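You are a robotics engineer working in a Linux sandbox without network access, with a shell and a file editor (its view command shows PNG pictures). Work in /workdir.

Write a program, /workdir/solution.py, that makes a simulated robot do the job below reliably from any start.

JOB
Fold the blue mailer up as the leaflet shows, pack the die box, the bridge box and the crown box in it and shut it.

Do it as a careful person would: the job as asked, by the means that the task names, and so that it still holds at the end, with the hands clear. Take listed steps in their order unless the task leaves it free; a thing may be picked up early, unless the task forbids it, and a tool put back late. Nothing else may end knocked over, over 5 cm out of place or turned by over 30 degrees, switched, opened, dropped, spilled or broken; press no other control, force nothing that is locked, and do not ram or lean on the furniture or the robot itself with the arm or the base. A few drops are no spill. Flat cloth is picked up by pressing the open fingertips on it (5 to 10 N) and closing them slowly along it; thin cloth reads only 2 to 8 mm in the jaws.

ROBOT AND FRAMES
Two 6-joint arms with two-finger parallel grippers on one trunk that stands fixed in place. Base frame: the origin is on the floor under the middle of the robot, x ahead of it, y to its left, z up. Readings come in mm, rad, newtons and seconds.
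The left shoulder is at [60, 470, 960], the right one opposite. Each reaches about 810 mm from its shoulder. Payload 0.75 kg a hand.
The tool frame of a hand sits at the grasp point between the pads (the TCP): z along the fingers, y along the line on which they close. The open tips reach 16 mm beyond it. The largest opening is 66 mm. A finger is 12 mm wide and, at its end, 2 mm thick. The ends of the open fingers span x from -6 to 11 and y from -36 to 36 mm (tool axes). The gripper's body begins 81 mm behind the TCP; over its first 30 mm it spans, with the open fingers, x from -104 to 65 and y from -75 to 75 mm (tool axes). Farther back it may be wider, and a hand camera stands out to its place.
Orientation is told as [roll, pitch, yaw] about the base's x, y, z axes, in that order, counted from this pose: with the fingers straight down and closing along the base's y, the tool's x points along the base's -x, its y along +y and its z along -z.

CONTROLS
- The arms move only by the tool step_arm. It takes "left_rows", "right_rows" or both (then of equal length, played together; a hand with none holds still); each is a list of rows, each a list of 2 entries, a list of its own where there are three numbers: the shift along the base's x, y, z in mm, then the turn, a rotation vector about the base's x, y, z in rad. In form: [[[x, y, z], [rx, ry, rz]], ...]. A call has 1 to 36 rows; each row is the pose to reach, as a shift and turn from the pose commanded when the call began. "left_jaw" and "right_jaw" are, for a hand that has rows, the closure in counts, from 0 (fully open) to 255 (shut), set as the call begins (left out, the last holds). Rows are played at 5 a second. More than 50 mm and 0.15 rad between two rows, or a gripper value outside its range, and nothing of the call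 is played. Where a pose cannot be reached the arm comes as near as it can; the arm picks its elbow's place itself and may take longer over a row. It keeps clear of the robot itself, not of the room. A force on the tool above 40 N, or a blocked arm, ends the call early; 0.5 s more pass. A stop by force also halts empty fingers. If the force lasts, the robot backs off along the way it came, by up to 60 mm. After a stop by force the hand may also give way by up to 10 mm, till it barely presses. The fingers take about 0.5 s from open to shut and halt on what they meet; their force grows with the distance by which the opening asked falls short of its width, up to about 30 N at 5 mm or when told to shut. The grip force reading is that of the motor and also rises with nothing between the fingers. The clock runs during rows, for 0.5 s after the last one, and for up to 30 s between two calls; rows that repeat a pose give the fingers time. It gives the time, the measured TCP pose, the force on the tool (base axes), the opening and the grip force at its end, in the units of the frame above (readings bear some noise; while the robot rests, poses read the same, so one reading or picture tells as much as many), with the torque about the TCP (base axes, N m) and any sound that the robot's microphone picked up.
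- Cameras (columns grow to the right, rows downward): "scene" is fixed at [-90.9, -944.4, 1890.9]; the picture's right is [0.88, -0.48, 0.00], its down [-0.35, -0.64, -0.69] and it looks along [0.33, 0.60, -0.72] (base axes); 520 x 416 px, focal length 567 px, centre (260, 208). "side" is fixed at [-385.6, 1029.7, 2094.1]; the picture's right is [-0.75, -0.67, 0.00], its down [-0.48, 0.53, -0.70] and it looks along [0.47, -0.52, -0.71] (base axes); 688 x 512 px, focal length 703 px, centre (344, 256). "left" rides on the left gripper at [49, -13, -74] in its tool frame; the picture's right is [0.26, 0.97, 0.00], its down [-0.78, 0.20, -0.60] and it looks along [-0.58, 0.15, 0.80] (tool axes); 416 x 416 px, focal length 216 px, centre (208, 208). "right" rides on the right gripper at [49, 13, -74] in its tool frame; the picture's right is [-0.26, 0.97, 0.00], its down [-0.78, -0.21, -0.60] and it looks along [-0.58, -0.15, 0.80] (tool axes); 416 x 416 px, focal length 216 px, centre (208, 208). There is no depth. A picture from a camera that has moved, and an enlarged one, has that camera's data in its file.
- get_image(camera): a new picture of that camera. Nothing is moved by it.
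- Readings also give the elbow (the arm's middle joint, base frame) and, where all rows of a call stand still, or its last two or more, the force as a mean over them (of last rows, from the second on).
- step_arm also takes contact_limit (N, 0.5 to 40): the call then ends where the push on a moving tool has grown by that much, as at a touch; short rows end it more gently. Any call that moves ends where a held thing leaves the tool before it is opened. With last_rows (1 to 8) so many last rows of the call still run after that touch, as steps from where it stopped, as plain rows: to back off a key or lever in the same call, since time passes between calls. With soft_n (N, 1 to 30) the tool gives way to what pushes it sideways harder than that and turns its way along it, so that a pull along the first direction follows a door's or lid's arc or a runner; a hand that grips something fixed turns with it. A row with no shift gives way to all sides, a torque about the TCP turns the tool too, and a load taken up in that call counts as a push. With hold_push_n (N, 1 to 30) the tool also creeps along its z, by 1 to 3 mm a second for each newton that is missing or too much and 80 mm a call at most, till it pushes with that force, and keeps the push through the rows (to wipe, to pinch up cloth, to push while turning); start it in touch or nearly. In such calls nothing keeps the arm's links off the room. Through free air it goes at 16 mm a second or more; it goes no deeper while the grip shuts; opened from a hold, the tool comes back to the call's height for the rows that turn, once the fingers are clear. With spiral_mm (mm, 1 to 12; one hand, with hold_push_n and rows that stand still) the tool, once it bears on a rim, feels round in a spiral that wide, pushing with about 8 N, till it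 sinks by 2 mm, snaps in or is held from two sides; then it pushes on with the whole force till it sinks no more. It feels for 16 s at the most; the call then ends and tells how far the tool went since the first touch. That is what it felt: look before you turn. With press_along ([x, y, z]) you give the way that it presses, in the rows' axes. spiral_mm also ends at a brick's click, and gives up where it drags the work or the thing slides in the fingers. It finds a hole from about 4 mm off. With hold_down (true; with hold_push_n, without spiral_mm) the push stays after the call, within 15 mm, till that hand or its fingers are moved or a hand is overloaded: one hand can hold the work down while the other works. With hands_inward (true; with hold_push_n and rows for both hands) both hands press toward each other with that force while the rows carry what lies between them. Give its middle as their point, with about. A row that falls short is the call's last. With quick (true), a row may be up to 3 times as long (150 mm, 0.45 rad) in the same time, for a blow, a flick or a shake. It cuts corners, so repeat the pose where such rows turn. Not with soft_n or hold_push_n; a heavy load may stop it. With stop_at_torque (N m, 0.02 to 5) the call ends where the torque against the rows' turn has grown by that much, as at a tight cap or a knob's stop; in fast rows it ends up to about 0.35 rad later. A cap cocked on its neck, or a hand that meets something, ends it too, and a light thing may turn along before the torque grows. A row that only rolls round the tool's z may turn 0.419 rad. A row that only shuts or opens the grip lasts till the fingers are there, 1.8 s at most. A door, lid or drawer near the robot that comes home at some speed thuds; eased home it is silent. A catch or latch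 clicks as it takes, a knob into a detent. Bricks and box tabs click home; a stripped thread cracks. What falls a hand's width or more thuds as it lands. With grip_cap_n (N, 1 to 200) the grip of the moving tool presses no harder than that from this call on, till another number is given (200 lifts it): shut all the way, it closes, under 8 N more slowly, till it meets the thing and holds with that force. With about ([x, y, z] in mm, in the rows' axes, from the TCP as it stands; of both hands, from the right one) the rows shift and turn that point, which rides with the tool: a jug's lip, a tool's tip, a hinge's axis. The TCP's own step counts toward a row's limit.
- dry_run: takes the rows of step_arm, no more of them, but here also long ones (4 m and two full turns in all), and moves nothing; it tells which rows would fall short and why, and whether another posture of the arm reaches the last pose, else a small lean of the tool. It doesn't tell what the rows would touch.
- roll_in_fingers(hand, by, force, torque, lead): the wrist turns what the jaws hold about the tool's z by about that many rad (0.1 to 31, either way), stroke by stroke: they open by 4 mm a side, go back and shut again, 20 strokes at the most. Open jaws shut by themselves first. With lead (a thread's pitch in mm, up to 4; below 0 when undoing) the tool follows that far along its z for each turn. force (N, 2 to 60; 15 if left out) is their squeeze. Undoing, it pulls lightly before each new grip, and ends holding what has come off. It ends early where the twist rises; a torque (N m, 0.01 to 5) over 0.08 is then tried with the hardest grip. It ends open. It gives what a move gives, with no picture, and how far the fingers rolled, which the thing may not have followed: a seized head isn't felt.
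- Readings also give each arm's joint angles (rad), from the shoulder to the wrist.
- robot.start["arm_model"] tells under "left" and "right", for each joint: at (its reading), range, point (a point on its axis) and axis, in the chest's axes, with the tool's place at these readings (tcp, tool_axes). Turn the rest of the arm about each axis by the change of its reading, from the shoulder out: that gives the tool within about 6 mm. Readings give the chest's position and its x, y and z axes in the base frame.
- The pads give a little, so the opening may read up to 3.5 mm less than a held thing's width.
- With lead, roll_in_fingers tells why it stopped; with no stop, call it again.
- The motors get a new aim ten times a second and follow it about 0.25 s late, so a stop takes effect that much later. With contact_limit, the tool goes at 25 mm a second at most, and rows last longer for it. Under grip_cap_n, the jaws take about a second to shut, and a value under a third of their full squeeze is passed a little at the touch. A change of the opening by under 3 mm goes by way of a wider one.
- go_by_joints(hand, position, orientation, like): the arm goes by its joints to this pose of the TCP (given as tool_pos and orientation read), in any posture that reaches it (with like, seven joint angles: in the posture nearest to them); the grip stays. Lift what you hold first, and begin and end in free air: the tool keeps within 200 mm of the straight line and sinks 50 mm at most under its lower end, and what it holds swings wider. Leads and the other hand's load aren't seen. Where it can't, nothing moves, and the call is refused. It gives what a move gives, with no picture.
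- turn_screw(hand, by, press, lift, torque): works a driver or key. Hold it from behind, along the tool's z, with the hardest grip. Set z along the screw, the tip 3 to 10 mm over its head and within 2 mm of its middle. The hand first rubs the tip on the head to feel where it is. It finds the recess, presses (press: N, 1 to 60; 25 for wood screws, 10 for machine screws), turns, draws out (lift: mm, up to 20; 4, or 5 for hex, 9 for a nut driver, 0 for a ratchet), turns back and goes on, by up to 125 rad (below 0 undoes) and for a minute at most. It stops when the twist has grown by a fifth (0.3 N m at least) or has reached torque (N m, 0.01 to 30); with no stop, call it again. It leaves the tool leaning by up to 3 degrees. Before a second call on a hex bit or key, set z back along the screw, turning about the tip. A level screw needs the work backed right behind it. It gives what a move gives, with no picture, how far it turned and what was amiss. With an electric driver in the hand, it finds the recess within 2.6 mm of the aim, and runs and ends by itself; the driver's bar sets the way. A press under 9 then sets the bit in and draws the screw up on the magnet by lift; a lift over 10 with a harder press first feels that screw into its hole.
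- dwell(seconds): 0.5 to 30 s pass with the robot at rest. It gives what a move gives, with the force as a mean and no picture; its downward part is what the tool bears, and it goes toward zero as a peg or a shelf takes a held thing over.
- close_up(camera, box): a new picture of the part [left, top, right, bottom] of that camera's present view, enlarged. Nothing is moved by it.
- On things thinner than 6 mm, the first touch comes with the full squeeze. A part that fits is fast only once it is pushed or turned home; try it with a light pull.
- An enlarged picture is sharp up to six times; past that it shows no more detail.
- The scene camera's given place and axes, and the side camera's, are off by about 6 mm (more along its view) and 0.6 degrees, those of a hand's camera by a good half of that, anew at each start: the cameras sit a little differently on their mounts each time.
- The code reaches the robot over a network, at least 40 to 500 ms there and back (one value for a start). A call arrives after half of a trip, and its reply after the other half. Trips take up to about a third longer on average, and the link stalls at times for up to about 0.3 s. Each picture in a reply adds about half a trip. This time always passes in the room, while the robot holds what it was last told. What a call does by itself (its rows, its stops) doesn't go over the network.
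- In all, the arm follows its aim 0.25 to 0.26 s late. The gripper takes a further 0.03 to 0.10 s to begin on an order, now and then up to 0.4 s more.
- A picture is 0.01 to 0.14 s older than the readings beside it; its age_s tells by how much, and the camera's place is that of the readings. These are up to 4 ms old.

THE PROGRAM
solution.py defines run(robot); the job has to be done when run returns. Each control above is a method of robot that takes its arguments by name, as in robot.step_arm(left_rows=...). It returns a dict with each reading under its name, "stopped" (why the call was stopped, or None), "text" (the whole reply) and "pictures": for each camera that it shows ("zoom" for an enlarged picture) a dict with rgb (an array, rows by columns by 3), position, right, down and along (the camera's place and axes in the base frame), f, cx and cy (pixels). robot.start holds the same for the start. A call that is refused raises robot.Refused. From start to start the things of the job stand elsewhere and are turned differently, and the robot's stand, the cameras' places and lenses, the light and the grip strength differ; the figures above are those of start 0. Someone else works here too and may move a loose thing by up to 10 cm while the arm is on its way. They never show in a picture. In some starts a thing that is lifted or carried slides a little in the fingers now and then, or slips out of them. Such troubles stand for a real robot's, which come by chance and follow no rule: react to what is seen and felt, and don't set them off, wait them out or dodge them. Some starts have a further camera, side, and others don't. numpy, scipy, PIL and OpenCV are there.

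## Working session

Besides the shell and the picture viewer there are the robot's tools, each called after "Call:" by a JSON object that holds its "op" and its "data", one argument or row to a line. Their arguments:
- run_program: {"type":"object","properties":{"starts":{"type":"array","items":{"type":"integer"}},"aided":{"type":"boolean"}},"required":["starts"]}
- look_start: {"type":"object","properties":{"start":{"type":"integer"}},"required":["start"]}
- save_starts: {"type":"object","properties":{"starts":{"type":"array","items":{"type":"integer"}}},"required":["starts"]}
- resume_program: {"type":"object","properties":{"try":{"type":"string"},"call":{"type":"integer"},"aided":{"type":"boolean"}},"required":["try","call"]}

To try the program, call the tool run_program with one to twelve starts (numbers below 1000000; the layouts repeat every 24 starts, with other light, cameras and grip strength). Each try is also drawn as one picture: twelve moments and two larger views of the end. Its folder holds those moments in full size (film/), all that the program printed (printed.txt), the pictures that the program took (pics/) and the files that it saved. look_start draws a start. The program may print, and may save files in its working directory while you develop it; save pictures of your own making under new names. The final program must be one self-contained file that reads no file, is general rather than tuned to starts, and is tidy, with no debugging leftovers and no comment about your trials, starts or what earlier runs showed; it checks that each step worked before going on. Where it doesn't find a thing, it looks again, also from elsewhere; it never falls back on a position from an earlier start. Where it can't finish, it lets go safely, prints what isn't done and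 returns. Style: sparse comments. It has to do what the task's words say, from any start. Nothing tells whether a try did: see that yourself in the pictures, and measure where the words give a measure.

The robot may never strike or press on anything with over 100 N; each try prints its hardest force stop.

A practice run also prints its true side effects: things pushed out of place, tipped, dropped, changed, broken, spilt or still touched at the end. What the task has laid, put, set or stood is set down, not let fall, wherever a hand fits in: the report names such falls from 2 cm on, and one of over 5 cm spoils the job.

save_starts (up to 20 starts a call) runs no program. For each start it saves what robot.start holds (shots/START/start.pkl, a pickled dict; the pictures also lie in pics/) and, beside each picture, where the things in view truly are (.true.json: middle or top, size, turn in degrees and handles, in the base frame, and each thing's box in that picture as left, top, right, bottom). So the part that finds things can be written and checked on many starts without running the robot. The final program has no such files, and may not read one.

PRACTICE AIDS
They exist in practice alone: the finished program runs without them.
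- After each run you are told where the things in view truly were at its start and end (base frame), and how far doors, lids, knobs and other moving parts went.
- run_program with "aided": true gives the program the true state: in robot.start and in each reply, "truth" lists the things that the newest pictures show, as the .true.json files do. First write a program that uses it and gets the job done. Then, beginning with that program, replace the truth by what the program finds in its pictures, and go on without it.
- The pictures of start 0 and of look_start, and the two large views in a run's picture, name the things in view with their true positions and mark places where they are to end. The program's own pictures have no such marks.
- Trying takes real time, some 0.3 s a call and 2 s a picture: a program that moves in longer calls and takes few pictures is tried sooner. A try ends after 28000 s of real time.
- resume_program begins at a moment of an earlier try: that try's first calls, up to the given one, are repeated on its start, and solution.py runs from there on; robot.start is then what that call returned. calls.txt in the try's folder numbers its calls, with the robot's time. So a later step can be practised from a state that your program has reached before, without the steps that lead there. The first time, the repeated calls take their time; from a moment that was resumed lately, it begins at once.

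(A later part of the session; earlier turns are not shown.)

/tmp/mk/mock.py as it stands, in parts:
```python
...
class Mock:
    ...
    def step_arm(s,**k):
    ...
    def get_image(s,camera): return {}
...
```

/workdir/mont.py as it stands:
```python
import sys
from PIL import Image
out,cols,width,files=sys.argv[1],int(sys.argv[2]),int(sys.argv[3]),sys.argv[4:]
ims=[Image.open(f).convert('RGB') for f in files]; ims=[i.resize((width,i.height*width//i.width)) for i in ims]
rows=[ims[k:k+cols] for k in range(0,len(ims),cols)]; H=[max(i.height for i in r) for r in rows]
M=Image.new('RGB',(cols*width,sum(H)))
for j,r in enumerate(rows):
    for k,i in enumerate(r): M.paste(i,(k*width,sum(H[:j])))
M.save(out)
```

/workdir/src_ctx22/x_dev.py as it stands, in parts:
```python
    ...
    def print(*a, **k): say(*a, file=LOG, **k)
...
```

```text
truly, parts that move: blue mailer right inner wall turns from 90 (shut) to 0 (open) degrees: 0 at the start, 0 to 109.2 on the way, 89.6 at the end; blue mailer right wall top turns from 90 (shut) to 0 (open) degrees: 0 at the start, -1 to 89.9 on the way, 89.8 at the end; blue mailer front wall turns from 90 (shut) to 0 (open) degrees: 0 at the start, 0 to 88.4 on the way, 84.1 at the end; blue mailer left outer wall turns from 90 (shut) to 0 (open) degrees: -0 at the start, -0.2 to 90.8 on the way, 89.5 at the end; blue mailer left front ear turns from 90 (shut) to 0 (open) degrees: -0 at the start, -1 to 156.3 on the way, 89.4 at the end; blue mailer back wall turns from 90 (shut) to 0 (open) degrees: -0 at the start, -0.3 to 88.5 on the way, 84.1 at the end; blue mailer right outer wall turns from 90 (shut) to 0 (open) degrees: -0 at the start, -2.3 to 90.7 on the way, 89.5 at the end; blue mailer right front ear turns from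 90 (shut) to 0 (open) degrees: -0 at the start, -134.7 to 160.2 on the way, 89.4 at the end
push the board aside
raise the left back ear
could not raise the left back ear: a move was cut short: stopped in row 10 (left hand): the held thing left the tool; the commanded pose is now the measured one
raise the left back ear
could not raise the left back ear: a move was cut short: stopped in row 10 (left hand): the held thing left the tool; the commanded pose is now the measured one
fold the left back ear
bring the blank into place
raise the left inner wall
raise the left inner wall
raise the front wall
raise the front wall
fold the front wall
fold the left front ear
prop the front wall on its right ear
move the blank between the hands
fold the back wall
take the back wall into the right hand
fold the left outer wall
stand the back wall up
fold the left wall top
lock the left side
press the left side home
let go of the mailer
steady the mailer from the left
fold the right back ear
fold the right front ear
fold the right side
draw the mailer to the right hand
lock the right side
press the right side home
let go of the mailer
pack the die box
pack the bridge box
pack the crown box
bring the mailer into place for the lid
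steady the mailer from the left
fold the tuck flap
fold the right wing
let go of the mailer
steady the mailer from the right
fold the left wing
let go of the mailer
shut the lid
shut the lid
press the lid home
push the board back
push the board back
push the board back
push the board back
push the board back
push the board back
could not push the board back: the board was not found
push the board back
could not push the board back: the board was not found
push the board back
push the board back
could not push the board back: a move was cut short: stopped in row 3 (right hand): the force on the tool passed its limit at 40 N (the readings are from after the stop); the commanded pose is now the measured one
push the board back
push the board back
push the board back
the mailer is folded, packed and shut

start 3616: the program ran to its end; ended at 1296 s after 633 calls; force stops 1, the hardest at 40 N; side effects: none; picture: runs/123_start3616/film.png
truly, at the start (base frame, mm): blue mailer middle [342.0, 73.0, 741.0], turned -102.0 degrees; die box middle [645.0, -190.0, 755.0], turned -90.0 degrees; blue mailer inside top [346.0, 72.0, 743.0], turned -102.0 degrees; bridge box middle [560.0, -182.0, 754.0], turned -96.0 degrees; crown box middle [480.0, -174.0, 754.0], turned -102.0 degrees; blue mailer back wall middle [430.0, 55.0, 741.0], turned to -0.0 degrees (shut 90.0, open 0.0); blue mailer front wall middle [255.0, 91.0, 741.0], turned to 0.0 degrees (shut 90.0, open 0.0); blue mailer left outer wall middle [367.0, 192.0, 741.0], turned to -0.0 degrees (shut 90.0, open 0.0); blue mailer right outer wall middle [318.0, -45.0, 741.0], turned to -0.0 degrees (shut 90.0, open 0.0); blue mailer left back ear middle [450.0, 163.0, 741.0], turned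 to 0.0 degrees (shut 90.0, open 0.0); blue mailer left front ear middle [279.0, 199.0, 741.0], turned to -0.0 degrees (shut 90.0, open 0.0); blue mailer right back ear middle [406.0, -52.0, 741.0], turned to 0.0 degrees (shut 90.0, open 0.0); blue mailer right front ear middle [234.0, -17.0, 741.0], turned to -0.0 degrees (shut 90.0, open 0.0); blue mailer left wall top middle [374.0, 227.0, 741.0], turned to 0.0 degrees (shut 90.0, open 0.0); blue mailer right inner wall middle [304.0, -115.0, 741.0], turned to 0.0 degrees (shut 90.0, open 0.0); blue mailer right wall top middle [311.0, -80.0, 741.0], turned to 0.0 degrees (shut 90.0, open 0.0)
truly, at the end (base frame, mm): blue mailer middle [361.0, 119.0, 741.0], turned -84.0 degrees; die box middle [372.0, 157.0, 753.0], turned -86.0 degrees; blue mailer inside top [365.0, 120.0, 743.0], turned -84.0 degrees; bridge box middle [336.0, 89.0, 752.0], turned -85.0 degrees; crown box middle [384.0, 94.0, 752.0], turned -85.0 degrees; folded teal shirt middle [479.0, 593.0, 769.0], turned -89.0 degrees; folded teal shirt middle [486.0, 596.0, 749.0], turned -91.0 degrees; blue mailer left wall top middle [353.0, 204.0, 807.0], turned to 87.1 degrees (shut 90.0, open 0.0); dispatch board middle [565.0, -182.0, 742.0], turned -96.0 degrees; blue mailer left outer wall middle [352.0, 208.0, 774.0], turned to 89.5 degrees (shut 90.0, open 0.0); blue mailer left back ear middle [387.0, 208.0, 775.0], turned to 89.4 degrees (shut 90.0, open 0.0); blue mailer left inner wall middle [353.0, 200.0, 775.0], turned to 92.2 degrees (shut 90.0, open 0.0); blue mailer left lid wing middle [363.0, 196.0, 780.0], turned to 92.1 degrees (shut 90.0, open 0.0); blue mailer left front ear middle [318.0, 201.0, 775.0], turned to 89.4 degrees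 (shut 90.0, open 0.0); blue mailer lid middle [370.0, 120.0, 804.0], turned to 98.4 degrees (shut 90.0, open 0.0)
truly, parts that move: blue mailer back wall turns from 90 (shut) to 0 (open) degrees: -0 at the start, -0.1 to 87.8 on the way, 84 at the end; blue mailer front wall turns from 90 (shut) to 0 (open) degrees: 0 at the start, 0 to 87.7 on the way, 84 at the end; blue mailer left outer wall turns from 90 (shut) to 0 (open) degrees: -0 at the start, -0.1 to 90.6 on the way, 89.5 at the end; blue mailer right outer wall turns from 90 (shut) to 0 (open) degrees: -0 at the start, -1.4 to 91.1 on the way, 89.5 at the end; blue mailer left back ear turns from 90 (shut) to 0 (open) degrees: 0 at the start, 0 to 98.3 on the way, 89.4 at the end; blue mailer left front ear turns from 90 (shut) to 0 (open) degrees: -0 at the start, -1 to 157.3 on the way, 89.4 at the end; blue mailer right back ear turns from 90 (shut) to 0 (open) degrees: 0 at the start, -1.6 to 169.4 on the way, 89.4 at the end; blue mailer right front ear turns from 90 (shut) to 0 (open) degrees: -0 at the start, -134.6 to 159.7 on the way, 89.4 at the end
raise the left back ear
could not raise the left back ear: a move was cut short: stopped in row 2 (left hand): the force on the tool passed its limit at 40 N (the readings are from after the stop); the commanded pose is now the measured one
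raise the left back ear
fold the left back ear
bring the blank into place
raise the left inner wall
raise the left inner wall
raise the front wall
fold the front wall
fold the left front ear
prop the front wall on its right ear
move the blank between the hands
fold the back wall
take the back wall into the right hand
fold the left outer wall
stand the back wall up
fold the left wall top
lock the left side
press the left side home
let go of the mailer
steady the mailer from the left
fold the right back ear
fold the right front ear
fold the right side
draw the mailer to the right hand
lock the right side
lock the right side
lock the right side
press the right side home
let go of the mailer
pack the die box
pack the bridge box
pack the crown box
bring the mailer into place for the lid
steady the mailer from the left
fold the tuck flap
fold the right wing
let go of the mailer
steady the mailer from the right
fold the left wing
let go of the mailer
shut the lid
press the lid home
the mailer is folded, packed and shut

start 3618: the program ran to its end; ended at 931 s after 495 calls; force stops 0; side effects: none; picture: runs/123_start3618/film.png
truly, at the start (base frame, mm): blue mailer middle [397.0, 198.0, 741.0], turned -68.0 degrees; die box middle [341.0, -181.0, 755.0], turned 91.0 degrees; blue mailer inside top [401.0, 199.0, 743.0], turned -68.0 degrees; bridge box middle [426.0, -188.0, 754.0], turned 84.0 degrees; crown box middle [506.0, -196.0, 754.0], turned 78.0 degrees; blue mailer front wall middle [315.0, 164.0, 741.0], turned to 0.0 degrees (shut 90.0, open 0.0); blue mailer back wall middle [480.0, 231.0, 741.0], turned to -0.0 degrees (shut 90.0, open 0.0); blue mailer right outer wall middle [443.0, 86.0, 741.0], turned to -0.0 degrees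 (shut 90.0, open 0.0); blue mailer right front ear middle [358.0, 63.0, 741.0], turned to -0.0 degrees (shut 90.0, open 0.0); blue mailer left outer wall middle [351.0, 310.0, 741.0], turned to -0.0 degrees (shut 90.0, open 0.0); blue mailer left front ear middle [275.0, 266.0, 741.0], turned to -0.0 degrees (shut 90.0, open 0.0); blue mailer right wall top middle [457.0, 52.0, 741.0], turned to 0.0 degrees (shut 90.0, open 0.0); blue mailer right back ear middle [520.0, 129.0, 741.0], turned to 0.0 degrees (shut 90.0, open 0.0); blue mailer left back ear middle [437.0, 333.0, 741.0], turned to 0.0 degrees (shut 90.0, open 0.0); blue mailer left wall top middle [338.0, 343.0, 741.0], turned to 0.0 degrees (shut 90.0, open 0.0); blue mailer right inner wall middle [470.0, 20.0, 741.0], turned to 0.0 degrees (shut 90.0, open 0.0)
truly, at the end (base frame, mm): blue mailer middle [389.0, 119.0, 741.0], turned -84.0 degrees; die box middle [341.0, -181.0, 755.0], turned 91.0 degrees; blue mailer inside top [393.0, 119.0, 743.0], turned -84.0 degrees; bridge box middle [426.0, -188.0, 754.0], turned 84.0 degrees; crown box middle [506.0, -196.0, 754.0], turned 78.0 degrees; folded teal shirt middle [529.0, 643.0, 769.0], turned -89.0 degrees; folded teal shirt middle [536.0, 646.0, 749.0], turned -91.0 degrees; dispatch board middle [421.0, -188.0, 742.0], turned 85.0 degrees; blue mailer left lid wing middle [448.0, 227.0, 861.0], turned to 0.3 degrees (shut 90.0, open 0.0); blue mailer left wall top middle [380.0, 204.0, 807.0], turned to 86.7 degrees (shut 90.0, open 0.0); blue mailer left outer wall middle [380.0, 207.0, 774.0], turned to 89.5 degrees (shut 90.0, open 0.0); blue mailer right inner wall middle [408.0, -66.0, 769.0], turned to 2.5 degrees (shut 90.0,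 open 0.0); blue mailer left back ear middle [415.0, 207.0, 775.0], turned to 89.4 degrees (shut 90.0, open 0.0); blue mailer left front ear middle [346.0, 200.0, 775.0], turned to 89.4 degrees (shut 90.0, open 0.0); blue mailer left inner wall middle [380.0, 200.0, 775.0], turned to 92.7 degrees (shut 90.0, open 0.0); blue mailer right wall top middle [405.0, -36.0, 750.0], turned to 22.9 degrees (shut 90.0, open 0.0)
truly, parts that move: blue mailer front wall turns from 90 (shut) to 0 (open) degrees: 0 at the start, 0 to 88.3 on the way, 84.6 at the end; blue mailer back wall turns from 90 (shut) to 0 (open) degrees: -0 at the start, -0.2 to 88.4 on the way, 83.5 at the end; blue mailer right outer wall turns from 90 (shut) to 0 (open) degrees: -0 at the start, -1.8 to 20.5 on the way, 6.3 at the end; blue mailer right front ear turns from 90 (shut) to 0 (open) degrees: -0 at the start, -134.9 to 163.5 on the way, 66.9 at the end; blue mailer left outer wall turns from 90 (shut) to 0 (open) degrees: -0 at the start, -0.1 to 90.7 on the way, 89.5 at the end; blue mailer left front ear turns from 90 (shut) to 0 (open) degrees: -0 at the start, -1 to 156.1 on the way, 89.4 at the end; blue mailer right wall top turns from 90 (shut) to 0 (open) degrees: 0 at the start, -0.9 to 30.8 on the way, 22.9 at the end; blue mailer right back ear turns from 90 (shut) to 0 (open) degrees: 0 at the start, 0 to 169.6 on the way, 88.5 at the end
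raise the left back ear
fold the left back ear
bring the blank into place
raise the left inner wall
raise the left inner wall
raise the front wall
could not raise the front wall: a move was cut short: stopped in row 9 (left hand): the held thing left the tool; the commanded pose is now the measured one
bring the blank into place
raise the front wall
fold the front wall
fold the left front ear
prop the front wall on its right ear
move the blank between the hands
fold the back wall
take the back wall into the right hand
fold the left outer wall
stand the back wall up
fold the left wall top
lock the left side
press the left side home
let go of the mailer
steady the mailer from the left
fold the right back ear
fold the right front ear
fold the right side
fold the right side
fold the right side
fold the right side
fold the right side
fold the right side
fold the right side
fold the right side
giving up: could not fold the right side
not done: locking the right side, packing the die box, packing the bridge box, packing the crown box, shutting the lid

start 3620: the program ran to its end; ended at 1210 s after 621 calls; force stops 1, the hardest at 40 N; side effects: none; picture: runs/123_start3620/film.png
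truly, at the start (base frame, mm): blue mailer middle [372.0, 223.0, 741.0], turned -63.0 degrees; die box middle [488.0, -110.0, 755.0], turned -63.0 degrees; blue mailer inside top [376.0, 225.0, 743.0], turned -63.0 degrees; bridge box middle [408.0, -140.0, 754.0], turned -69.0 degrees; crown box middle [334.0, -169.0, 754.0], turned -75.0 degrees; blue mailer front wall middle [293.0, 183.0, 741.0], turned to 0.0 degrees (shut 90.0, open 0.0); blue mailer back wall middle [452.0, 263.0, 741.0], turned to -0.0 degrees (shut 90.0, open 0.0); blue mailer right outer wall middle [427.0, 115.0, 741.0], turned to -0.0 degrees (shut 90.0, open 0.0); blue mailer left outer wall middle [318.0, 331.0, 741.0], turned to -0.0 degrees (shut 90.0, open 0.0); blue mailer right front ear middle [343.0, 86.0, 741.0], turned to -0.0 degrees (shut 90.0, open 0.0); blue mailer left front ear middle [245.0, 282.0, 741.0], turned to -0.0 degrees (shut 90.0, open 0.0); dispatch board middle [413.0, -138.0, 742.0], turned -69.0 degrees; blue mailer right back ear middle [500.0, 164.0, 741.0], turned to 0.0 degrees (shut 90.0, open 0.0); blue mailer left back ear middle [402.0, 361.0, 741.0], turned to 0.0 degrees (shut 90.0, open 0.0); blue mailer right wall top middle [443.0, 83.0, 741.0], turned to 0.0 degrees (shut 90.0, open 0.0); blue mailer left wall top middle [302.0, 363.0, 741.0], turned to 0.0 degrees (shut 90.0, open 0.0)
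truly, at the end (base frame, mm): blue mailer middle [361.0, 124.0, 741.0], turned -83.0 degrees; die box middle [375.0, 162.0, 753.0], turned -85.0 degrees; blue mailer inside top [365.0, 125.0, 743.0], turned -83.0 degrees; bridge box middle [338.0, 92.0, 752.0], turned -83.0 degrees; crown box middle [386.0, 101.0, 752.0], turned -84.0 degrees; folded teal shirt middle [479.0, 643.0, 769.0], turned -89.0 degrees; folded teal shirt middle [486.0, 646.0, 749.0], turned -91.0 degrees; dispatch board middle [424.0, -161.0, 742.0], turned -65.0 degrees; blue mailer left wall top middle [351.0, 209.0, 807.0], turned to 87.3 degrees (shut 90.0, open 0.0); blue mailer left outer wall middle [351.0, 212.0, 774.0], turned to 89.5 degrees (shut 90.0, open 0.0); blue mailer left back ear middle [386.0, 213.0, 775.0], turned to 89.4 degrees (shut 90.0, open 0.0); blue mailer left inner wall middle [351.0, 205.0, 775.0], turned to 92.1 degrees (shut 90.0, open 0.0); blue mailer left lid wing middle [361.0, 201.0, 780.0], turned to 91.7 degrees (shut 90.0, open 0.0); blue mailer left front ear middle [316.0, 205.0, 775.0], turned to 89.4 degrees (shut 90.0, open 0.0); blue mailer lid middle [370.0, 125.0, 804.0], turned to 98.6 degrees (shut 90.0, open 0.0)
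truly, parts that move: blue mailer front wall turns from 90 (shut) to 0 (open) degrees: 0 at the start, 0 to 88.3 on the way, 83.8 at the end; blue mailer back wall turns from 90 (shut) to 0 (open) degrees: -0 at the start, -0.3 to 88.7 on the way, 83.8 at the end; blue mailer right outer wall turns from 90 (shut) to 0 (open) degrees: -0 at the start, -2.4 to 91.6 on the way, 89.5 at the end; blue mailer left outer wall turns from 90 (shut) to 0 (open) degrees: -0 at the start, -0.2 to 90.6 on the way, 89.5 at the end; blue mailer right front ear turns from 90 (shut) to 0 (open) degrees: -0 at the start, -135.3 to 160.8 on the way, 89.4 at the end; blue mailer left front ear turns from 90 (shut) to 0 (open) degrees: -0 at the start, -1.2 to 156.7 on the way, 89.4 at the end; blue mailer right back ear turns from 90 (shut) to 0 (open) degrees: 0 at the start, -1 to 172 on the way, 89.4 at the end; blue mailer left back ear turns from 90 (shut) to 0 (open) degrees: 0 at the start, 0 to 96.6 on the way, 89.4 at the end
push the board aside
raise the left back ear
could not raise the left back ear: a move was cut short: stopped in row 10 (left hand): the held thing left the tool; the commanded pose is now the measured one
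raise the left back ear
could not raise the left back ear: a move was cut short: stopped in row 10 (left hand): the held thing left the tool; the commanded pose is now the measured one
fold the left back ear
bring the blank into place
raise the left inner wall
raise the left inner wall
raise the front wall
fold the front wall
fold the left front ear
prop the front wall on its right ear
move the blank between the hands
fold the back wall
take the back wall into the right hand
fold the left outer wall
stand the back wall up
fold the left wall top
lock the left side
press the left side home
let go of the mailer
steady the mailer from the left
fold the right back ear
fold the right front ear
fold the right side
could not fold the right side: a move was cut short: stopped in row 4 (right hand): the force on the tool passed its limit at 40 N (the readings are from after the stop); the commanded pose is now the measured one
fold the right side
draw the mailer to the right hand
lock the right side
press the right side home
let go of the mailer
pack the die box
pack the bridge box
pack the crown box
bring the mailer into place for the lid
steady the mailer from the left
fold the tuck flap
fold the right wing
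let go of the mailer
steady the mailer from the right
fold the left wing
let go of the mailer
shut the lid
press the lid home
the mailer is folded, packed and shut

start 3622: the program ran to its end; ended at 1034 s after 612 calls; force stops 0; side effects: none; picture: runs/123_start3622/film.png
truly, at the start (base frame, mm): blue mailer middle [374.0, 163.0, 741.0], turned -80.0 degrees; die box middle [587.0, -188.0, 755.0], turned -87.0 degrees; blue mailer inside top [378.0, 164.0, 743.0], turned -80.0 degrees; bridge box middle [502.0, -182.0, 754.0], turned -94.0 degrees; crown box middle [422.0, -178.0, 754.0], turned -100.0 degrees; dispatch board middle [507.0, -183.0, 742.0], turned -93.0 degrees; blue mailer right inner wall middle [407.0, -26.0, 741.0], turned to 0.0 degrees (shut 90.0, open 0.0); blue mailer front wall middle [286.0, 148.0, 741.0], turned to 0.0 degrees (shut 90.0, open 0.0); blue mailer right wall top middle [401.0, 9.0, 741.0], turned to 0.0 degrees (shut 90.0, open 0.0); blue mailer right front ear middle [306.0, 40.0, 741.0], turned to -0.0 degrees (shut 90.0, open 0.0); blue mailer right outer wall middle [395.0, 44.0, 741.0], turned to -0.0 degrees (shut 90.0, open 0.0); blue mailer left front ear middle [268.0, 257.0, 741.0], turned to -0.0 degrees (shut 90.0, open 0.0); blue mailer back wall middle [461.0, 179.0, 741.0], turned to 0.0 degrees (shut 90.0, open 0.0); blue mailer left outer wall middle [353.0, 283.0, 741.0], turned to -0.0 degrees (shut 90.0, open 0.0); blue mailer right back ear middle [479.0, 70.0, 741.0], turned to 0.0 degrees (shut 90.0, open 0.0); blue mailer left wall top middle [346.0, 318.0, 741.0], turned to 0.0 degrees (shut 90.0, open 0.0)
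truly, at the end (base frame, mm): blue mailer middle [358.0, 131.0, 741.0], turned -84.0 degrees; die box middle [371.0, 169.0, 753.0], turned -84.0 degrees; blue mailer inside top [362.0, 131.0, 743.0], turned -84.0 degrees; bridge box middle [335.0, 98.0, 752.0], turned -86.0 degrees; crown box middle [382.0, 106.0, 752.0], turned -85.0 degrees; folded teal shirt middle [478.0, 593.0, 769.0], turned -89.0 degrees; folded teal shirt middle [485.0, 596.0, 749.0], turned -91.0 degrees; dispatch board middle [507.0, -183.0, 742.0], turned -93.0 degrees; blue mailer left wall top middle [350.0, 216.0, 807.0], turned to 85.6 degrees (shut 90.0, open 0.0); blue mailer left outer wall middle [350.0, 219.0, 774.0], turned to 89.5 degrees (shut 90.0, open 0.0); blue mailer left back ear middle [385.0, 219.0, 775.0], turned to 89.4 degrees (shut 90.0, open 0.0); blue mailer left inner wall middle [350.0, 212.0, 775.0], turned to 93.7 degrees (shut 90.0, open 0.0); blue mailer left front ear middle [315.0, 212.0, 775.0], turned to 89.4 degrees (shut 90.0, open 0.0); blue mailer left lid wing middle [360.0, 208.0, 780.0], turned to 90.8 degrees (shut 90.0, open 0.0); blue mailer lid middle [367.0, 132.0, 804.0], turned to 98.4 degrees (shut 90.0, open 0.0)
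truly, parts that move: blue mailer right inner wall turns from 90 (shut) to 0 (open) degrees: 0 at the start, 0 to 109.2 on the way, 90.2 at the end; blue mailer front wall turns from 90 (shut) to 0 (open) degrees: 0 at the start, 0 to 88.8 on the way, 84 at the end; blue mailer right wall top turns from 90 (shut) to 0 (open) degrees: 0 at the start, -0.9 to 89.2 on the way, 89.2 at the end; blue mailer right front ear turns from 90 (shut) to 0 (open) degrees: -0 at the start, -134.5 to 157.8 on the way, 89.4 at the end; blue mailer right outer wall turns from 90 (shut) to 0 (open) degrees: -0 at the start, -1 to 90.8 on the way, 89.5 at the end; blue mailer left front ear turns from 90 (shut) to 0 (open) degrees: -0 at the start, -1.1 to 156 on the way, 89.4 at the end; blue mailer back wall turns from 90 (shut) to 0 (open) degrees: 0 at the start, -0.2 to 88.6 on the way, 84 at the end; blue mailer left outer wall turns from 90 (shut) to 0 (open) degrees: -0 at the start, -0.1 to 90.6 on the way, 89.5 at the end
raise the left back ear
could not raise the left back ear: a move was cut short: stopped in row 10 (left hand): the held thing left the tool; the commanded pose is now the measured one
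raise the left back ear
could not raise the left back ear: a move was cut short: stopped in row 10 (left hand): the held thing left the tool; the commanded pose is now the measured one
fold the left back ear
bring the blank into place
raise the left inner wall
raise the left inner wall
raise the front wall
raise the front wall
fold the front wall
fold the left front ear
prop the front wall on its right ear
move the blank between the hands
fold the back wall
take the back wall into the right hand
fold the left outer wall
stand the back wall up
fold the left wall top
lock the left side
press the left side home
let go of the mailer
steady the mailer from the left
fold the right back ear
fold the right front ear
fold the right side
draw the mailer to the right hand
lock the right side
press the right side home
let go of the mailer
pack the die box
pack the bridge box
pack the crown box
bring the mailer into place for the lid
steady the mailer from the left
fold the tuck flap
fold the right wing
let go of the mailer
steady the mailer from the right
fold the left wing
let go of the mailer
shut the lid
press the lid home
the mailer is folded, packed and shut

start 3623: the program ran to its end; ended at 936 s after 573 calls; force stops 0; side effects: none; picture: runs/123_start3623/film.png
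truly, at the start (base frame, mm): blue mailer middle [340.0, 135.0, 741.0], turned -71.0 degrees; die box middle [330.0, -139.0, 755.0], turned 87.0 degrees; blue mailer inside top [344.0, 136.0, 743.0], turned -71.0 degrees; bridge box middle [413.0, -152.0, 754.0], turned 80.0 degrees; crown box middle [492.0, -165.0, 754.0], turned 74.0 degrees; dispatch board middle [408.0, -151.0, 742.0], turned 81.0 degrees; blue mailer right inner wall middle [402.0, -47.0, 741.0], turned to 0.0 degrees (shut 90.0, open 0.0); blue mailer front wall middle [256.0, 106.0, 741.0], turned to 0.0 degrees (shut 90.0, open 0.0); blue mailer right wall top middle [390.0, -14.0, 741.0], turned to 0.0 degrees (shut 90.0, open 0.0); blue mailer back wall middle [424.0, 163.0, 741.0], turned to -0.0 degrees (shut 90.0, open 0.0); blue mailer left outer wall middle [301.0, 249.0, 741.0], turned to -0.0 degrees (shut 90.0, open 0.0); blue mailer right outer wall middle [379.0, 20.0, 741.0], turned to -0.0 degrees (shut 90.0, open 0.0); blue mailer left front ear middle [222.0, 210.0, 741.0], turned to -0.0 degrees (shut 90.0, open 0.0); blue mailer right front ear middle [292.0, 2.0, 741.0], turned to -0.0 degrees (shut 90.0, open 0.0); blue mailer left back ear middle [388.0, 267.0, 741.0], turned to 0.0 degrees (shut 90.0, open 0.0); blue mailer right back ear middle [458.0, 59.0, 741.0], turned to 0.0 degrees (shut 90.0, open 0.0)
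truly, at the end (base frame, mm): blue mailer middle [362.0, 129.0, 741.0], turned -85.0 degrees; die box middle [377.0, 167.0, 753.0], turned -87.0 degrees; bridge box middle [338.0, 97.0, 752.0], turned 95.0 degrees; crown box middle [386.0, 105.0, 752.0], turned 95.0 degrees; folded teal shirt middle [479.0, 643.0, 769.0], turned -89.0 degrees; folded teal shirt middle [486.0, 646.0, 749.0], turned -91.0 degrees; dispatch board middle [403.0, -183.0, 742.0], turned 77.0 degrees; blue mailer left wall top middle [354.0, 214.0, 807.0], turned to 86.4 degrees (shut 90.0, open 0.0); blue mailer left outer wall middle [354.0, 217.0, 774.0], turned to 89.5 degrees (shut 90.0, open 0.0); blue mailer left back ear middle [389.0, 217.0, 775.0], turned to 89.4 degrees (shut 90.0, open 0.0); blue mailer left inner wall middle [355.0, 210.0, 775.0], turned to 92.9 degrees (shut 90.0, open 0.0); blue mailer left front ear middle [320.0, 211.0, 775.0], turned to 89.4 degrees (shut 90.0, open 0.0); blue mailer left lid wing middle [364.0, 206.0, 780.0], turned to 90.7 degrees (shut 90.0, open 0.0); blue mailer lid middle [370.0, 130.0, 804.0], turned to 98.5 degrees (shut 90.0, open 0.0)
truly, parts that move: blue mailer right inner wall turns from 90 (shut) to 0 (open) degrees: 0 at the start, 0 to 109.2 on the way, 91 at the end; blue mailer front wall turns from 90 (shut) to 0 (open) degrees: 0 at the start, 0 to 88.3 on the way, 83.9 at the end; blue mailer right wall top turns from 90 (shut) to 0 (open) degrees: 0 at the start, -0.9 to 89.7 on the way, 88.4 at the end; blue mailer back wall turns from 90 (shut) to 0 (open) degrees: -0 at the start, -0.4 to 89 on the way, 83.9 at the end; blue mailer left outer wall turns from 90 (shut) to 0 (open) degrees: -0 at the start,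 -0.2 to 90.5 on the way, 89.5 at the end; blue mailer right outer wall turns from 90 (shut) to 0 (open) degrees: -0 at the start, -1.3 to 91 on the way, 89.5 at the end; blue mailer left front ear turns from 90 (shut) to 0 (open) degrees: -0 at the start, -1 to 157.1 on the way, 89.4 at the end; blue mailer right front ear turns from 90 (shut) to 0 (open) degrees: -0 at the start, -134.9 to 159 on the way, 89.4 at the end
push the board aside
raise the left back ear
fold the left back ear
bring the blank into place
raise the left inner wall
raise the left inner wall
raise the front wall
fold the front wall
fold the left front ear
prop the front wall on its right ear
move the blank between the hands
fold the back wall
take the back wall into the right hand
fold the left outer wall
stand the back wall up
fold the left wall top
lock the left side
press the left side home
let go of the mailer
steady the mailer from the left
fold the right back ear
fold the right front ear
fold the right side
draw the mailer to the right hand
lock the right side
press the right side home
let go of the mailer
pack the die box
pack the bridge box
pack the crown box
bring the mailer into place for the lid
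steady the mailer from the left
fold the tuck flap
fold the right wing
let go of the mailer
steady the mailer from the right
fold the left wing
let go of the mailer
shut the lid
press the lid home
the mailer is folded, packed and shut
```

```bash
cd /workdir; cp -r src src_ctx23; grep -n "def overturn" -A52 src/job.py; grep -n "def flip" -A72 src/job.py; ls runs/123_start3618/pics/*.png | sed 's/.*\///' | sort -n | tail -34 | tr '\n' ' '; ls runs/123_start3618/film
```

```text
555:    def overturn(self, arm, s):
556-        """While the other hand tips the mailer, one finger gets under a side; it pushes that up and over the ears."""
557-        m, other, inward = self.mailer, self.other(arm), -s * self.mailer.R[:, 1]
558-        inner, top, outer = ('inner', s), ('top', s), ('outer', s)
559-        tip, foot = turn(np.radians(7) * s * m.R[:, 0]), m.at(0, -s * HALF_V, 0)
560-        tipped = m.copy()
561-        tipped.p, tipped.R = foot + tip @ (m.p - foot), tip @ m.R
562-        way = [(a, 0, 0) for a in (24, 40, 57, 74, 90)] + [(90, b, 0) for b in (22, 45, 68, 88)] + [(90, 88, c) for c in (20, 40, 58)]
563-        states = [tipped] * 2 + [m.folded({outer: a, top: b, inner: c}) for a, b, c in way]
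564-
565-        def plan(R):
566-            along, poses = unit(R[:, 2] - m.R[:, 0] * (R[:, 2] @ m.R[:, 0])), []
567-            for k, state in enumerate(states):
568-                edge, crease = (state.on(inner, -8, v * s, -CARD / 2) for v in (223.2, 160.25))
569-                p = edge + (30 if k < 4 else 22) * min(along, unit(crease - edge), key=lambda way: way @ inward)
570-                poses.append(behind(p + sole(R) - 12 * (k == 0) * inward, R, inward, OPEN if k < 4 else 20))
571-            return poses, states
572-
573-        options = leaning(arm, inward, (28, 24, 20, 16), [s * -k for k in (12, 18, 6, 25, 0)])
574-        poses = plan(self.arrange(arm, options, plan, 20, side_parts(s)))[0]
575-        (p, R), down = other.aim, other.force
576-        self.travel(arm, poses[0][0] - 45 * poses[0][1][:, 2], poses[0][1], OPEN)
577-        self.move({other: [(p, R), (foot + tip @ (p - foot) + 2 * UP, tip @ R)]}, speed=40)
578-        self.glimpse('tipped', arm, outer, top, inner)
579-        self.move({arm: poses[:2]}, speed=60)
580-        self.move({arm: poses[2:4], other: [(p, R), (p, R, -12 * UP)]}, speed=50)
581-        self.glimpse('under', arm, outer, top, inner)
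582-        for part in poses[4:7], poses[7:9], poses[9:11], poses[11:12], poses[12:13], poses[13:]:
583-            self.move({arm: part}, speed=50, jaws={arm: 20})
584-            self.glimpse('over', arm, outer, top, inner)
585-        self.move({arm: poses[-2:3:-1] + [(poses[4][0] - 40 * inward + 20 * UP, poses[4][1])], other: [(p, R, down)]}, speed=80)
586-        return {outer: 44, top: 46, inner: 25}
587-
588-    def shove(self, arm, s, way, reach, width, ending):
589-        """Plans to push a side inward with the leading fingertip, this far from the inner wall's crease.
590-
591-        way: angles of the side's three creases; ending: further places of that fingertip, from the wall's foot,
592-        each with the hand's lean and opening."""
593-        m, inward = self.mailer, -s * self.mailer.R[:, 1]
594-        inner, top, outer = ('inner', s), ('top', s), ('outer', s)
595-        states = [m.folded({outer: a, top: b, inner: c}) for a, b, c in way[:1] + way]
596-
597-        def lead(p, R, width=width):
598-            return behind(p + sole(R), R, -inward, width) if width else (p + sole(R) - 5 * inward, R)
599-
600-        def tilted(R, degrees):
601-            return turn(np.radians(degrees) * np.cross(inward, UP)) @ R
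602-
603-        def plan(R):
604-            poses = []
605-            for k, state in enumerate(states):
606-                lean = tilted(R, np.interp(k, (2, 5), (10, 0)))
607-                tip, edge = (state.on(inner, -6, v * s, -CARD / 2) for v in (160.25 + reach, 223))
709:    def flip(self, arm, name, spots):
710-        """Raises a panel: one fingertip presses at its crease, the other closes on its edge, and the hand rocks over."""
711-        out, start = self.outward(name), self.mailer[name]
712-        depth = (self.mailer.at(*spots[0], 0) - self.mailer.at(*PIVOT[INDEX[name]])) @ out
713-        span, away = min(OPEN, depth + 8), max(0, 3.5 - start / 4)
714-
715-        def at(option, angle, width=span):
716-            R = turn(np.radians(angle) * np.cross(out, UP)) @ option[0]
717-            return behind(self.mailer.at(*option[1], CARD / 2) + (away - span) * out + sole(R), R, out, width)
718-
719-        def plan(option):
720-            return ([at(option, t * option[2]) for t in (0, 0.5, 1)],
721-                    [self.mailer.folded({name: start + t * option[2]}) for t in (0, 0.5, 1)])
722-
723-        def rock(*steps):
724-            return [(*at(option, angle, arm.width), -press * UP - push * out) for angle, press, push in steps]
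725-
726-        options = [(rank + 2 * k + 54 - most, (R, spot, most)) for rank, R in leaning(arm, -out, (2.4,), ANY_SIDE)
727-                   for k, spot in enumerate(spots) for most in (54, 46, 39, 33, 28)]
728-        option = self.arrange(arm, options, plan, span, self.family(name))
729-        p, R = at(option, 0)
730-        self.travel(arm, p + 7 * UP, R, span)
731-        for allowed in (3.2 + start, 4 + start, 8, 8):
732-            self.settle(arm, within=0.8)
733-            self.move({arm: rock((0, 2, 0), (0, 23, 0))}, speed=30)
734-            tilt = 0
735-            for _ in range(4):
736-                # The inner fingertip has to bear the load, with the outer one just touching the table.
737-                excess = -span * arm.R[2, 1] * np.sign(arm.R[:, 1] @ out) - 2.5
738-                print('     excess', round(excess, 1), round(tilt, 1))
739-                if excess < 0.3 and (excess > -0.3 or start >= 11):
740-                    break
741-                tilt += 1.2 * np.degrees(excess / span)
742-                self.move({arm: rock((tilt, 23, 0))})
743-            self.grip(arm, depth * cos(start) - 17, grip_cap_n=14)
744-            self.glimpse('shut', arm, name)
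745-            lack = depth * cos(start) - arm.width
746-            if lack < np.clip(allowed, 3.2, 8):
747-                break
748-            # Either the outer fingertip stood on the card, or the inner one too far out.
749-            edge = (arm.p - self.mailer.at(*option[1], 0)) @ out + arm.width / 2 + depth * (1 - cos(start))
750-            self.mailer.p += (4 if lack > 15 else edge) * out
751-            self.move({arm: [(arm.p + 7 * UP, R)]}, speed=50)
752-            self.move({arm: [(at(option, 0)[0] + 7 * UP, R)]}, jaws={arm: span}, rest=2, grip_cap_n=200)
753-        else:
754-            raise Trouble(f'the fingers missed the edge of the {name}')
755-        # Jaws that are asked for little more cannot drag the inner fingertip far onto the panel.
756-        self.move({arm: rock((tilt, 23, 4), (8, 23, 4), (22, 20, 3))}, speed=45, jaws={arm: arm.width - 3.6})
757-        self.glimpse('half', arm, name)
758-        self.move({arm: rock((28, 17, 1), (option[2], 10, 0))}, speed=45, jaws={arm: arm.width - 7})
759-        self.glimpse('flip', arm, name)
760-        with contextlib.suppress(Stopped):
761-            self.grip(arm, OPEN, grip_cap_n=200)
762-        p, R = arm.aim
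763-        self.move({arm: [(p, R), (p + 12 * out + 8 * UP, R), (p + 20 * out + 55 * UP, R)]}, speed=80, jaws={arm: OPEN})
764-        self.guesses = [{name: 0.55 * (option[2] - 16) + 0.75 * start}, {name: start}]
765-        return self.guesses[0]
766-
767-    def sweep(self, arm, name, u, v, spots, most, force=0.0, width=30):
768-        """Pushes a raised panel over by its edge with one finger behind it, and lets it come back."""
769-        out = self.outward(name)
770-        hinge = self.mailer.on(name, *np.where(AXIS[INDEX[name]][:2], (u, v), PIVOT[INDEX[name]][:2]))
771-        start = np.clip(22, self.mailer[name] - 10, self.mailer[name])
772-        gap = self.arc(name, u, v, start)[2] - TABLE - 3
773-
774-        def at(R, angle, away=0.0, up=0.0):
775-            along = unit(R[:, 2] - np.cross(UP, out) * (R[:, 2] @ np.cross(UP, out)))
776-            inward = unit(hinge - self.arc(name, u, v, angle))
777-            depth = min(22, gap / abs(along[2]) + max(0, angle - 45) / 2)
778-            p = self.arc(name, u, v, angle, -CARD / 2) + depth * (along if along @ out > inward @ out else inward)
779-            return behind(p + sole(R) + away * out + up * UP, R, -out, width)
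780-
781-        def plan(R):
372_right.png 382_zoom.png 383_zoom.png 384_right.png 392_zoom.png 393_zoom.png 394_right.png 401_zoom.png 402_zoom.png 403_right.png 419_zoom.png 420_zoom.png 421_right.png 436_zoom.png 437_zoom.png 438_right.png 453_zoom.png 454_zoom.png 455_right.png 469_zoom.png 470_zoom.png 471_right.png 486_zoom.png 487_zoom.png 488_right.png 503_zoom.png 504_zoom.png 505_right.png 521_zoom.png 522_zoom.png 523_right.png 538_zoom.png 539_zoom.png 540_right.png 00_0s.png
01_31s.png
02_57s.png
03_102s.png
04_159s.png
05_236s.png
06_294s.png
07_411s.png
08_571s.png
09_746s.png
10_832s.png
11_931s.png
```

```bash
cd /workdir; d=runs/123_start3618; python mont.py m.png 4 380 $d/pics/401_zoom.png $d/pics/402_zoom.png $d/pics/403_right.png $d/pics/421_right.png $d/pics/438_right.png $d/pics/540_right.png $d/film/09_746s.png $d/film/10_832s.png; sed -n 368,402p $d/calls.txt | tr '\n' ';' | sed 's/ s step_arm//g'; grep -n "def steady" -A28 src/job.py
```

```text
368 674.4;369 679.1;370 680.0 s go_by_joints;371 680.9;372 685.6;373 685.8 s close_up;374 686.0 s close_up;375 686.2 s get_image;376 693.2;377 694.9;378 696.8;379 698.6;380 701.5;381 703.0;382 704.5;383 705.5;384 706.8;385 707.9;386 712.5;387 713.4;388 718.1;389 718.2 s close_up;390 718.5 s close_up;391 718.7 s get_image;392 725.7;393 727.4;394 729.0;395 730.9;396 733.8;397 735.2;398 736.7;399 737.8;400 738.9;401 739.9;402 744.6;401:    def steady(self, arm, *place):
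402-        """Takes the mailer to this place by one end of its front wall, and keeps it there."""
403-        s, front = arm.side, 84 if self.mailer['outer', -1] > 80 else 87
404-        states = self.slide(self.mailer.folded({'front': front}), *place)
405-        self.carry(arm, self.take(arm, 'front', [(-102, 54 * s), (-101, 48 * s)], [-s * k for k in (30, 40, 20, 10)], states, (),
406-                                  width=26, rolls=[90 + 90 * s]))
407-        p, R = arm.aim
408-        self.move({arm: [(p - UP, R, -6 * UP)]})
409-        self.holder = arm
410-        return {'front': front}
411-
412-    def bend_by_tuck(self, arm, lid, tuck):
413-        """Pinches the tuck flap from the side, takes it and the lid to these angles, and follows them half of the way back."""
414-        s, states = arm.side, self.between({}, {'lid': lid, 'tuck': tuck}, 6)
415-        steps = self.take(arm, 'tuck', [(258, 58 * s)], [-s * k for k in (90, 100, 80, 110, 70)], states, width=40)
416-        self.carry(arm, steps)
417-        self.glimpse('tuck', arm, 'tuck', 'lid', 'back')
418-        self.carry(arm, steps[:2:-1])
419-        self.unpinch(arm, 24, 40)
420-
421-    def fold_tuck(self, arm):
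422-        """Folds the tuck flap no further than it has to go: its spring is what keeps the lid shut."""
423-        self.bend_by_tuck(arm, -4, 95)
424-        return {'tuck': 47, 'lid': 0}
425-
426-    def reopen(self, arm):
427-        """Stands a lid that has sprung open upright again."""
428-        self.pin(self.other(arm))
429-        self.bend_by_tuck(arm, -38, 30)
```

View /workdir/m.png

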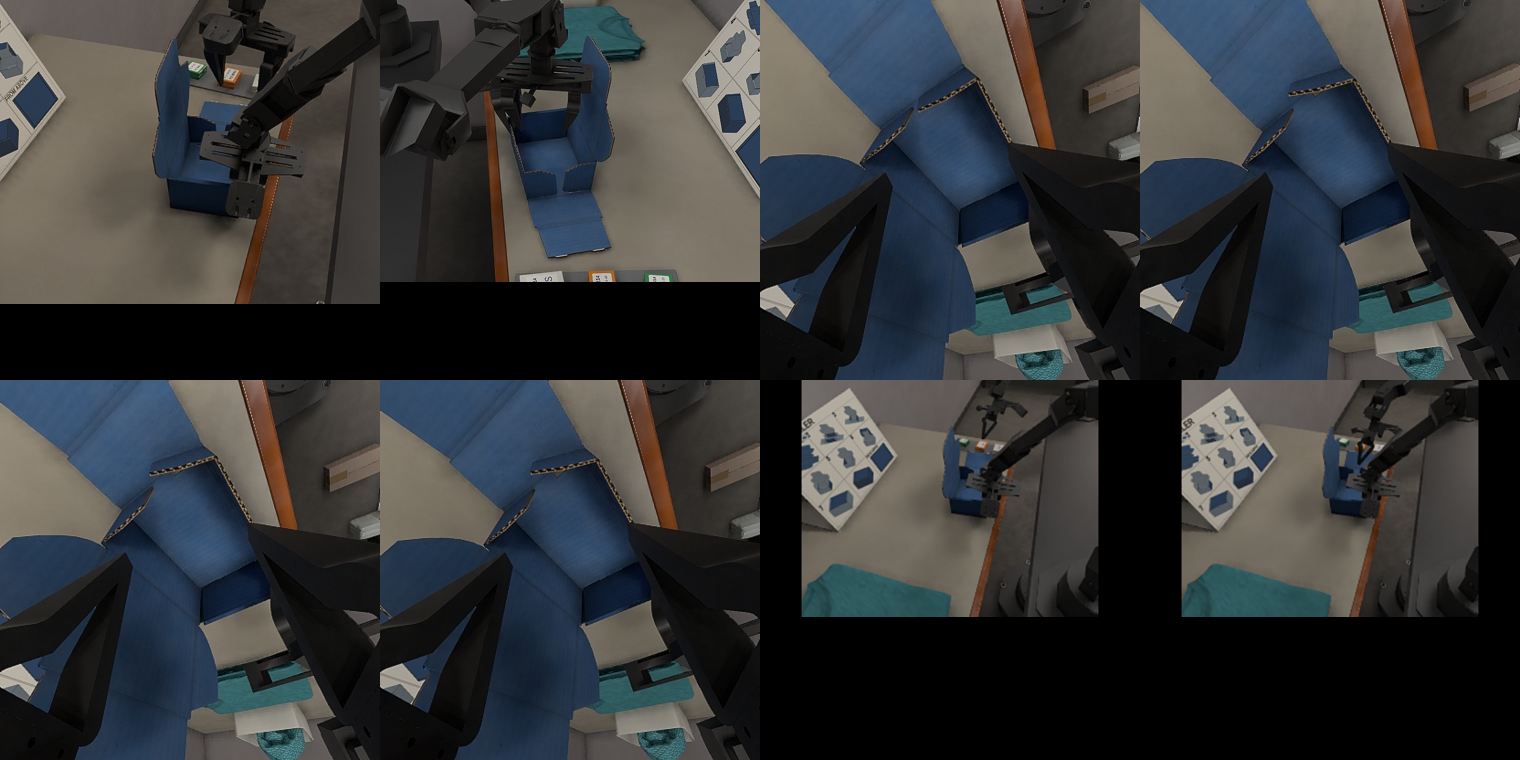

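```bash
cd /workdir; cat > solution.py <<'EOF'
def run(robot):
    r = robot.start
    print({k: r[k] for k in r if k.endswith(('tool_pos', 'orientation', 'grip_width', 'grasp_force'))})
    for cam, box in (('scene', None), ('side', None)):
        r = robot.get_image(camera=cam)
        for t in r.get('truth', []):
            if t['name'] in ('blue mailer', 'blue mailer right inner wall', 'blue mailer right wall top', 'blue mailer right outer wall'):
                print(cam, {k: t[k] for k in t if k in ('name', 'centre', 'tilt', 'now', 'handles')})
    robot.get_image(camera='right')
EOF
```

```text
(no output)
```

Call:
{"op": "resume_program", "data": {
  "try": "123_start3618",
  "call": 378,
  "aided": true
}}

```text
start 3618: the program ran to its end; ended at 698 s after 3 calls; force stops 0; side effects: case mailer front is still touched; case mailer right inner is still touched; picture: runs/124_start3618/film.png
truly, at the start (base frame, mm): blue mailer middle [397.0, 198.0, 741.0], turned -68.0 degrees; die box middle [341.0, -181.0, 755.0], turned 91.0 degrees; blue mailer inside top [401.0, 199.0, 743.0], turned -68.0 degrees; bridge box middle [426.0, -188.0, 754.0], turned 84.0 degrees; crown box middle [506.0, -196.0, 754.0], turned 78.0 degrees; blue mailer front wall middle [315.0, 164.0, 741.0], turned to 0.0 degrees (shut 90.0, open 0.0); blue mailer back wall middle [480.0, 231.0, 741.0], turned to -0.0 degrees (shut 90.0, open 0.0); blue mailer right outer wall middle [443.0, 86.0, 741.0], turned to -0.0 degrees (shut 90.0, open 0.0); blue mailer right front ear middle [358.0, 63.0, 741.0], turned to -0.0 degrees (shut 90.0, open 0.0); blue mailer left outer wall middle [351.0, 310.0, 741.0], turned to -0.0 degrees (shut 90.0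, open 0.0); blue mailer left front ear middle [275.0, 266.0, 741.0], turned to -0.0 degrees (shut 90.0, open 0.0); blue mailer right wall top middle [457.0, 52.0, 741.0], turned to 0.0 degrees (shut 90.0, open 0.0); blue mailer right back ear middle [520.0, 129.0, 741.0], turned to 0.0 degrees (shut 90.0, open 0.0); blue mailer left back ear middle [437.0, 333.0, 741.0], turned to 0.0 degrees (shut 90.0, open 0.0); blue mailer left wall top middle [338.0, 343.0, 741.0], turned to 0.0 degrees (shut 90.0, open 0.0); blue mailer right inner wall middle [470.0, 20.0, 741.0], turned to 0.0 degrees (shut 90.0, open 0.0)
truly, at the end (base frame, mm): blue mailer middle [387.0, 118.0, 751.0], turned -85.0 degrees; die box middle [341.0, -181.0, 755.0], turned 91.0 degrees; blue mailer inside top [391.0, 119.0, 752.0], turned -85.0 degrees; bridge box middle [426.0, -188.0, 754.0], turned 84.0 degrees; crown box middle [506.0, -196.0, 754.0], turned 78.0 degrees; blue mailer right inner wall middle [405.0, -72.0, 771.0], turned to 0.4 degrees (shut 90.0, open 0.0); blue mailer right wall top middle [402.0, -37.0, 767.0], turned to 0.2 degrees (shut 90.0, open 0.0); blue mailer left front ear middle [346.0, 203.0, 775.0], turned to 89.5 degrees (shut 90.0, open 0.0); blue mailer left wall top middle [379.0, 209.0, 807.0], turned to 87.1 degrees (shut 90.0, open 0.0); blue mailer right outer wall middle [398.0, -2.0, 763.0], turned to 0.1 degrees (shut 90.0, open 0.0); blue mailer front wall middle [328.0, 116.0, 783.0], turned to 85.3 degrees (shut 90.0, open 0.0); blue mailer left inner wall middle [380.0, 202.0, 776.0], turned to 92.3 degrees (shut 90.0, open 0.0); blue mailer left outer wall middle [379.0, 209.0, 774.0], turned to 89.5 degrees (shut 90.0, open 0.0); blue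 mailer right front ear middle [360.0, 25.0, 793.0], turned to 68.4 degrees (shut 90.0, open 0.0); blue mailer left back ear middle [414.0, 209.0, 775.0], turned to 89.4 degrees (shut 90.0, open 0.0); blue mailer right back ear middle [430.0, 40.0, 793.0], turned to 88.7 degrees (shut 90.0, open 0.0)
truly, parts that move: blue mailer front wall turns from 90 (shut) to 0 (open) degrees: 0 at the start, 0 to 88.3 on the way, 85.3 at the end; blue mailer back wall turns from 90 (shut) to 0 (open) degrees: -0 at the start, -0.2 to 88.4 on the way, 83.6 at the end; blue mailer right outer wall turns from 90 (shut) to 0 (open) degrees: -0 at the start, -1.8 to 1.8 on the way, 0.1 at the end; blue mailer right front ear turns from 90 (shut) to 0 (open) degrees: -0 at the start, -134.9 to 163.5 on the way, 68.4 at the end; blue mailer left outer wall turns from 90 (shut) to 0 (open) degrees: -0 at the start, -0.1 to 90.7 on the way, 89.5 at the end; blue mailer left front ear turns from 90 (shut) to 0 (open) degrees: -0 at the start, -1 to 156.1 on the way, 89.5 at the end; blue mailer right wall top turns from 90 (shut) to 0 (open) degrees: 0 at the start, -0.9 to 0.5 on the way, 0.2 at the end; blue mailer right back ear turns from 90 (shut) to 0 (open) degrees: 0 at the start, 0 to 169.6 on the way, 88.7 at the end
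{'left_tool_pos': [317.3, 181.5, 804.5], 'left_orientation': [-0.065, 0.457, 1.662], 'left_grip_width': 2.6, 'left_grasp_force': 25.9, 'right_tool_pos': [388.2, -58.9, 777.5], 'right_orientation': [-0.396, 0.159, -3.039], 'right_grip_width': 65.8, 'right_grasp_force': 0.0}
scene {'name': 'blue mailer', 'centre': [387.0, 118.0, 751.0], 'tilt': 6}
scene {'name': 'blue mailer right inner wall', 'centre': [405.0, -72.0, 771.0], 'handles': [[407.0, -96.0, 774.0]], 'now': 0.4}
scene {'name': 'blue mailer right wall top', 'centre': [402.0, -37.0, 767.0], 'now': 0.2}
scene {'name': 'blue mailer right outer wall', 'centre': [398.0, -2.0, 763.0], 'now': 0.1}
side {'name': 'blue mailer', 'centre': [387.0, 118.0, 751.0], 'tilt': 6}
side {'name': 'blue mailer right inner wall', 'centre': [405.0, -72.0, 771.0], 'handles': [[407.0, -96.0, 774.0]], 'now': 0.4}
side {'name': 'blue mailer right wall top', 'centre': [402.0, -37.0, 767.0], 'now': 0.2}
side {'name': 'blue mailer right outer wall', 'centre': [398.0, -2.0, 763.0], 'now': 0.1}
```

```bash
cd /workdir; cp solution.py probe.py; cp final_run122.py solution.py; ls -d runs/124*; ls runs/124*/pics | tail -5
```

```text
runs/124_start3618
426_scene.png
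427_side.json
427_side.png
428_right.json
428_right.png
```

```bash
cd /workdir; cat > solution.py <<'EOF'
import numpy as np
def run(robot):
    def show(tag, r):
        print(tag, r['right_tool_pos'], r['right_grip_width'], r['left_tool_pos'], r['stopped'], end=' ')
        r = robot.close_up(camera='side', box=[200, 150, 420, 314])
        r2 = robot.get_image(camera='right')
        T = {t['name']: t for t in r.get('truth', []) + r2.get('truth', [])}
        print([(n[12:], T[n].get('centre'), T[n].get('tilt', T[n].get('now'))) for n in ('blue mailer', 'blue mailer right outer wall', 'blue mailer right wall top', 'blue mailer right inner wall') if n in T])
    show('start', robot.start)
    u, v, z = np.array([0.996, 0.087, 0]), np.array([-0.087, 0.996, 0]), np.array([0, 0, 1.0])
    row = lambda d, r=np.zeros(3): [list(map(float, d)), list(map(float, r))]
    r = robot.step_arm(right_rows=[row(a * v + b * z) for a, b in ((5, 8), (10, 17), (15, 25), (20, 33), (25, 41), (30, 49))],
                       left_rows=[row(t * (-7.5 * v - 5.5 * z) - k * z, t * 0.122 * u) for t, k in ((.5, 0), (1, 0), (1, 2), (1, 4), (1, 6), (1, 8))])
    show('under', r)
    r = robot.step_arm(right_rows=[row(a * v + b * z) for a, b in ((8, 7), (15, 14), (23, 20), (30, 27))], right_jaw=178)
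    show('57', r)
EOF
d=runs/124_start3618/pics; python mont.py m.png 3 500 $d/426_scene.png $d/427_side.png $d/428_right.png; grep -n "^def behind" -A6 src/*.py | grep -v ctx14 | cut -d- -f3-; grep -n "^def leaning" -A12 src/job.py | cut -d- -f2-
```

```text
src/job.py:2:def behind(p, R, push, width):
    """The hand's pose that puts the end of the rear finger, as seen along push, at p."""
    return p + R[:, 1] * np.sign(R[:, 1] @ push) * width / 2, R


def sole(R):
    """How far a fingertip's lowest corner lies under its middle."""

12:def leaning(arm, push, back=(0,), aside=(0,)):
    """Tool axes that close along push, with their rank: leaning back and to the left by these angles, best first."""
    level = np.cross(UP, push)
    axes = [(abs(a - back[0]) + 0.3 * abs(b - aside[0]), turn(-np.radians(a) * level) @ turn(-np.radians(b) * push)
             @ pointing(bearing(push), 90, roll)) for a in back for b in aside for roll in (90, -90)]
    return [(rank + arm.swing(R), R) for rank, R in axes]


def on_platform(p, R):
    points = hand_points(p, R, OPEN)
    return ((points[:, 0] < 205) & (points[:, 2] < 848)).any()
```

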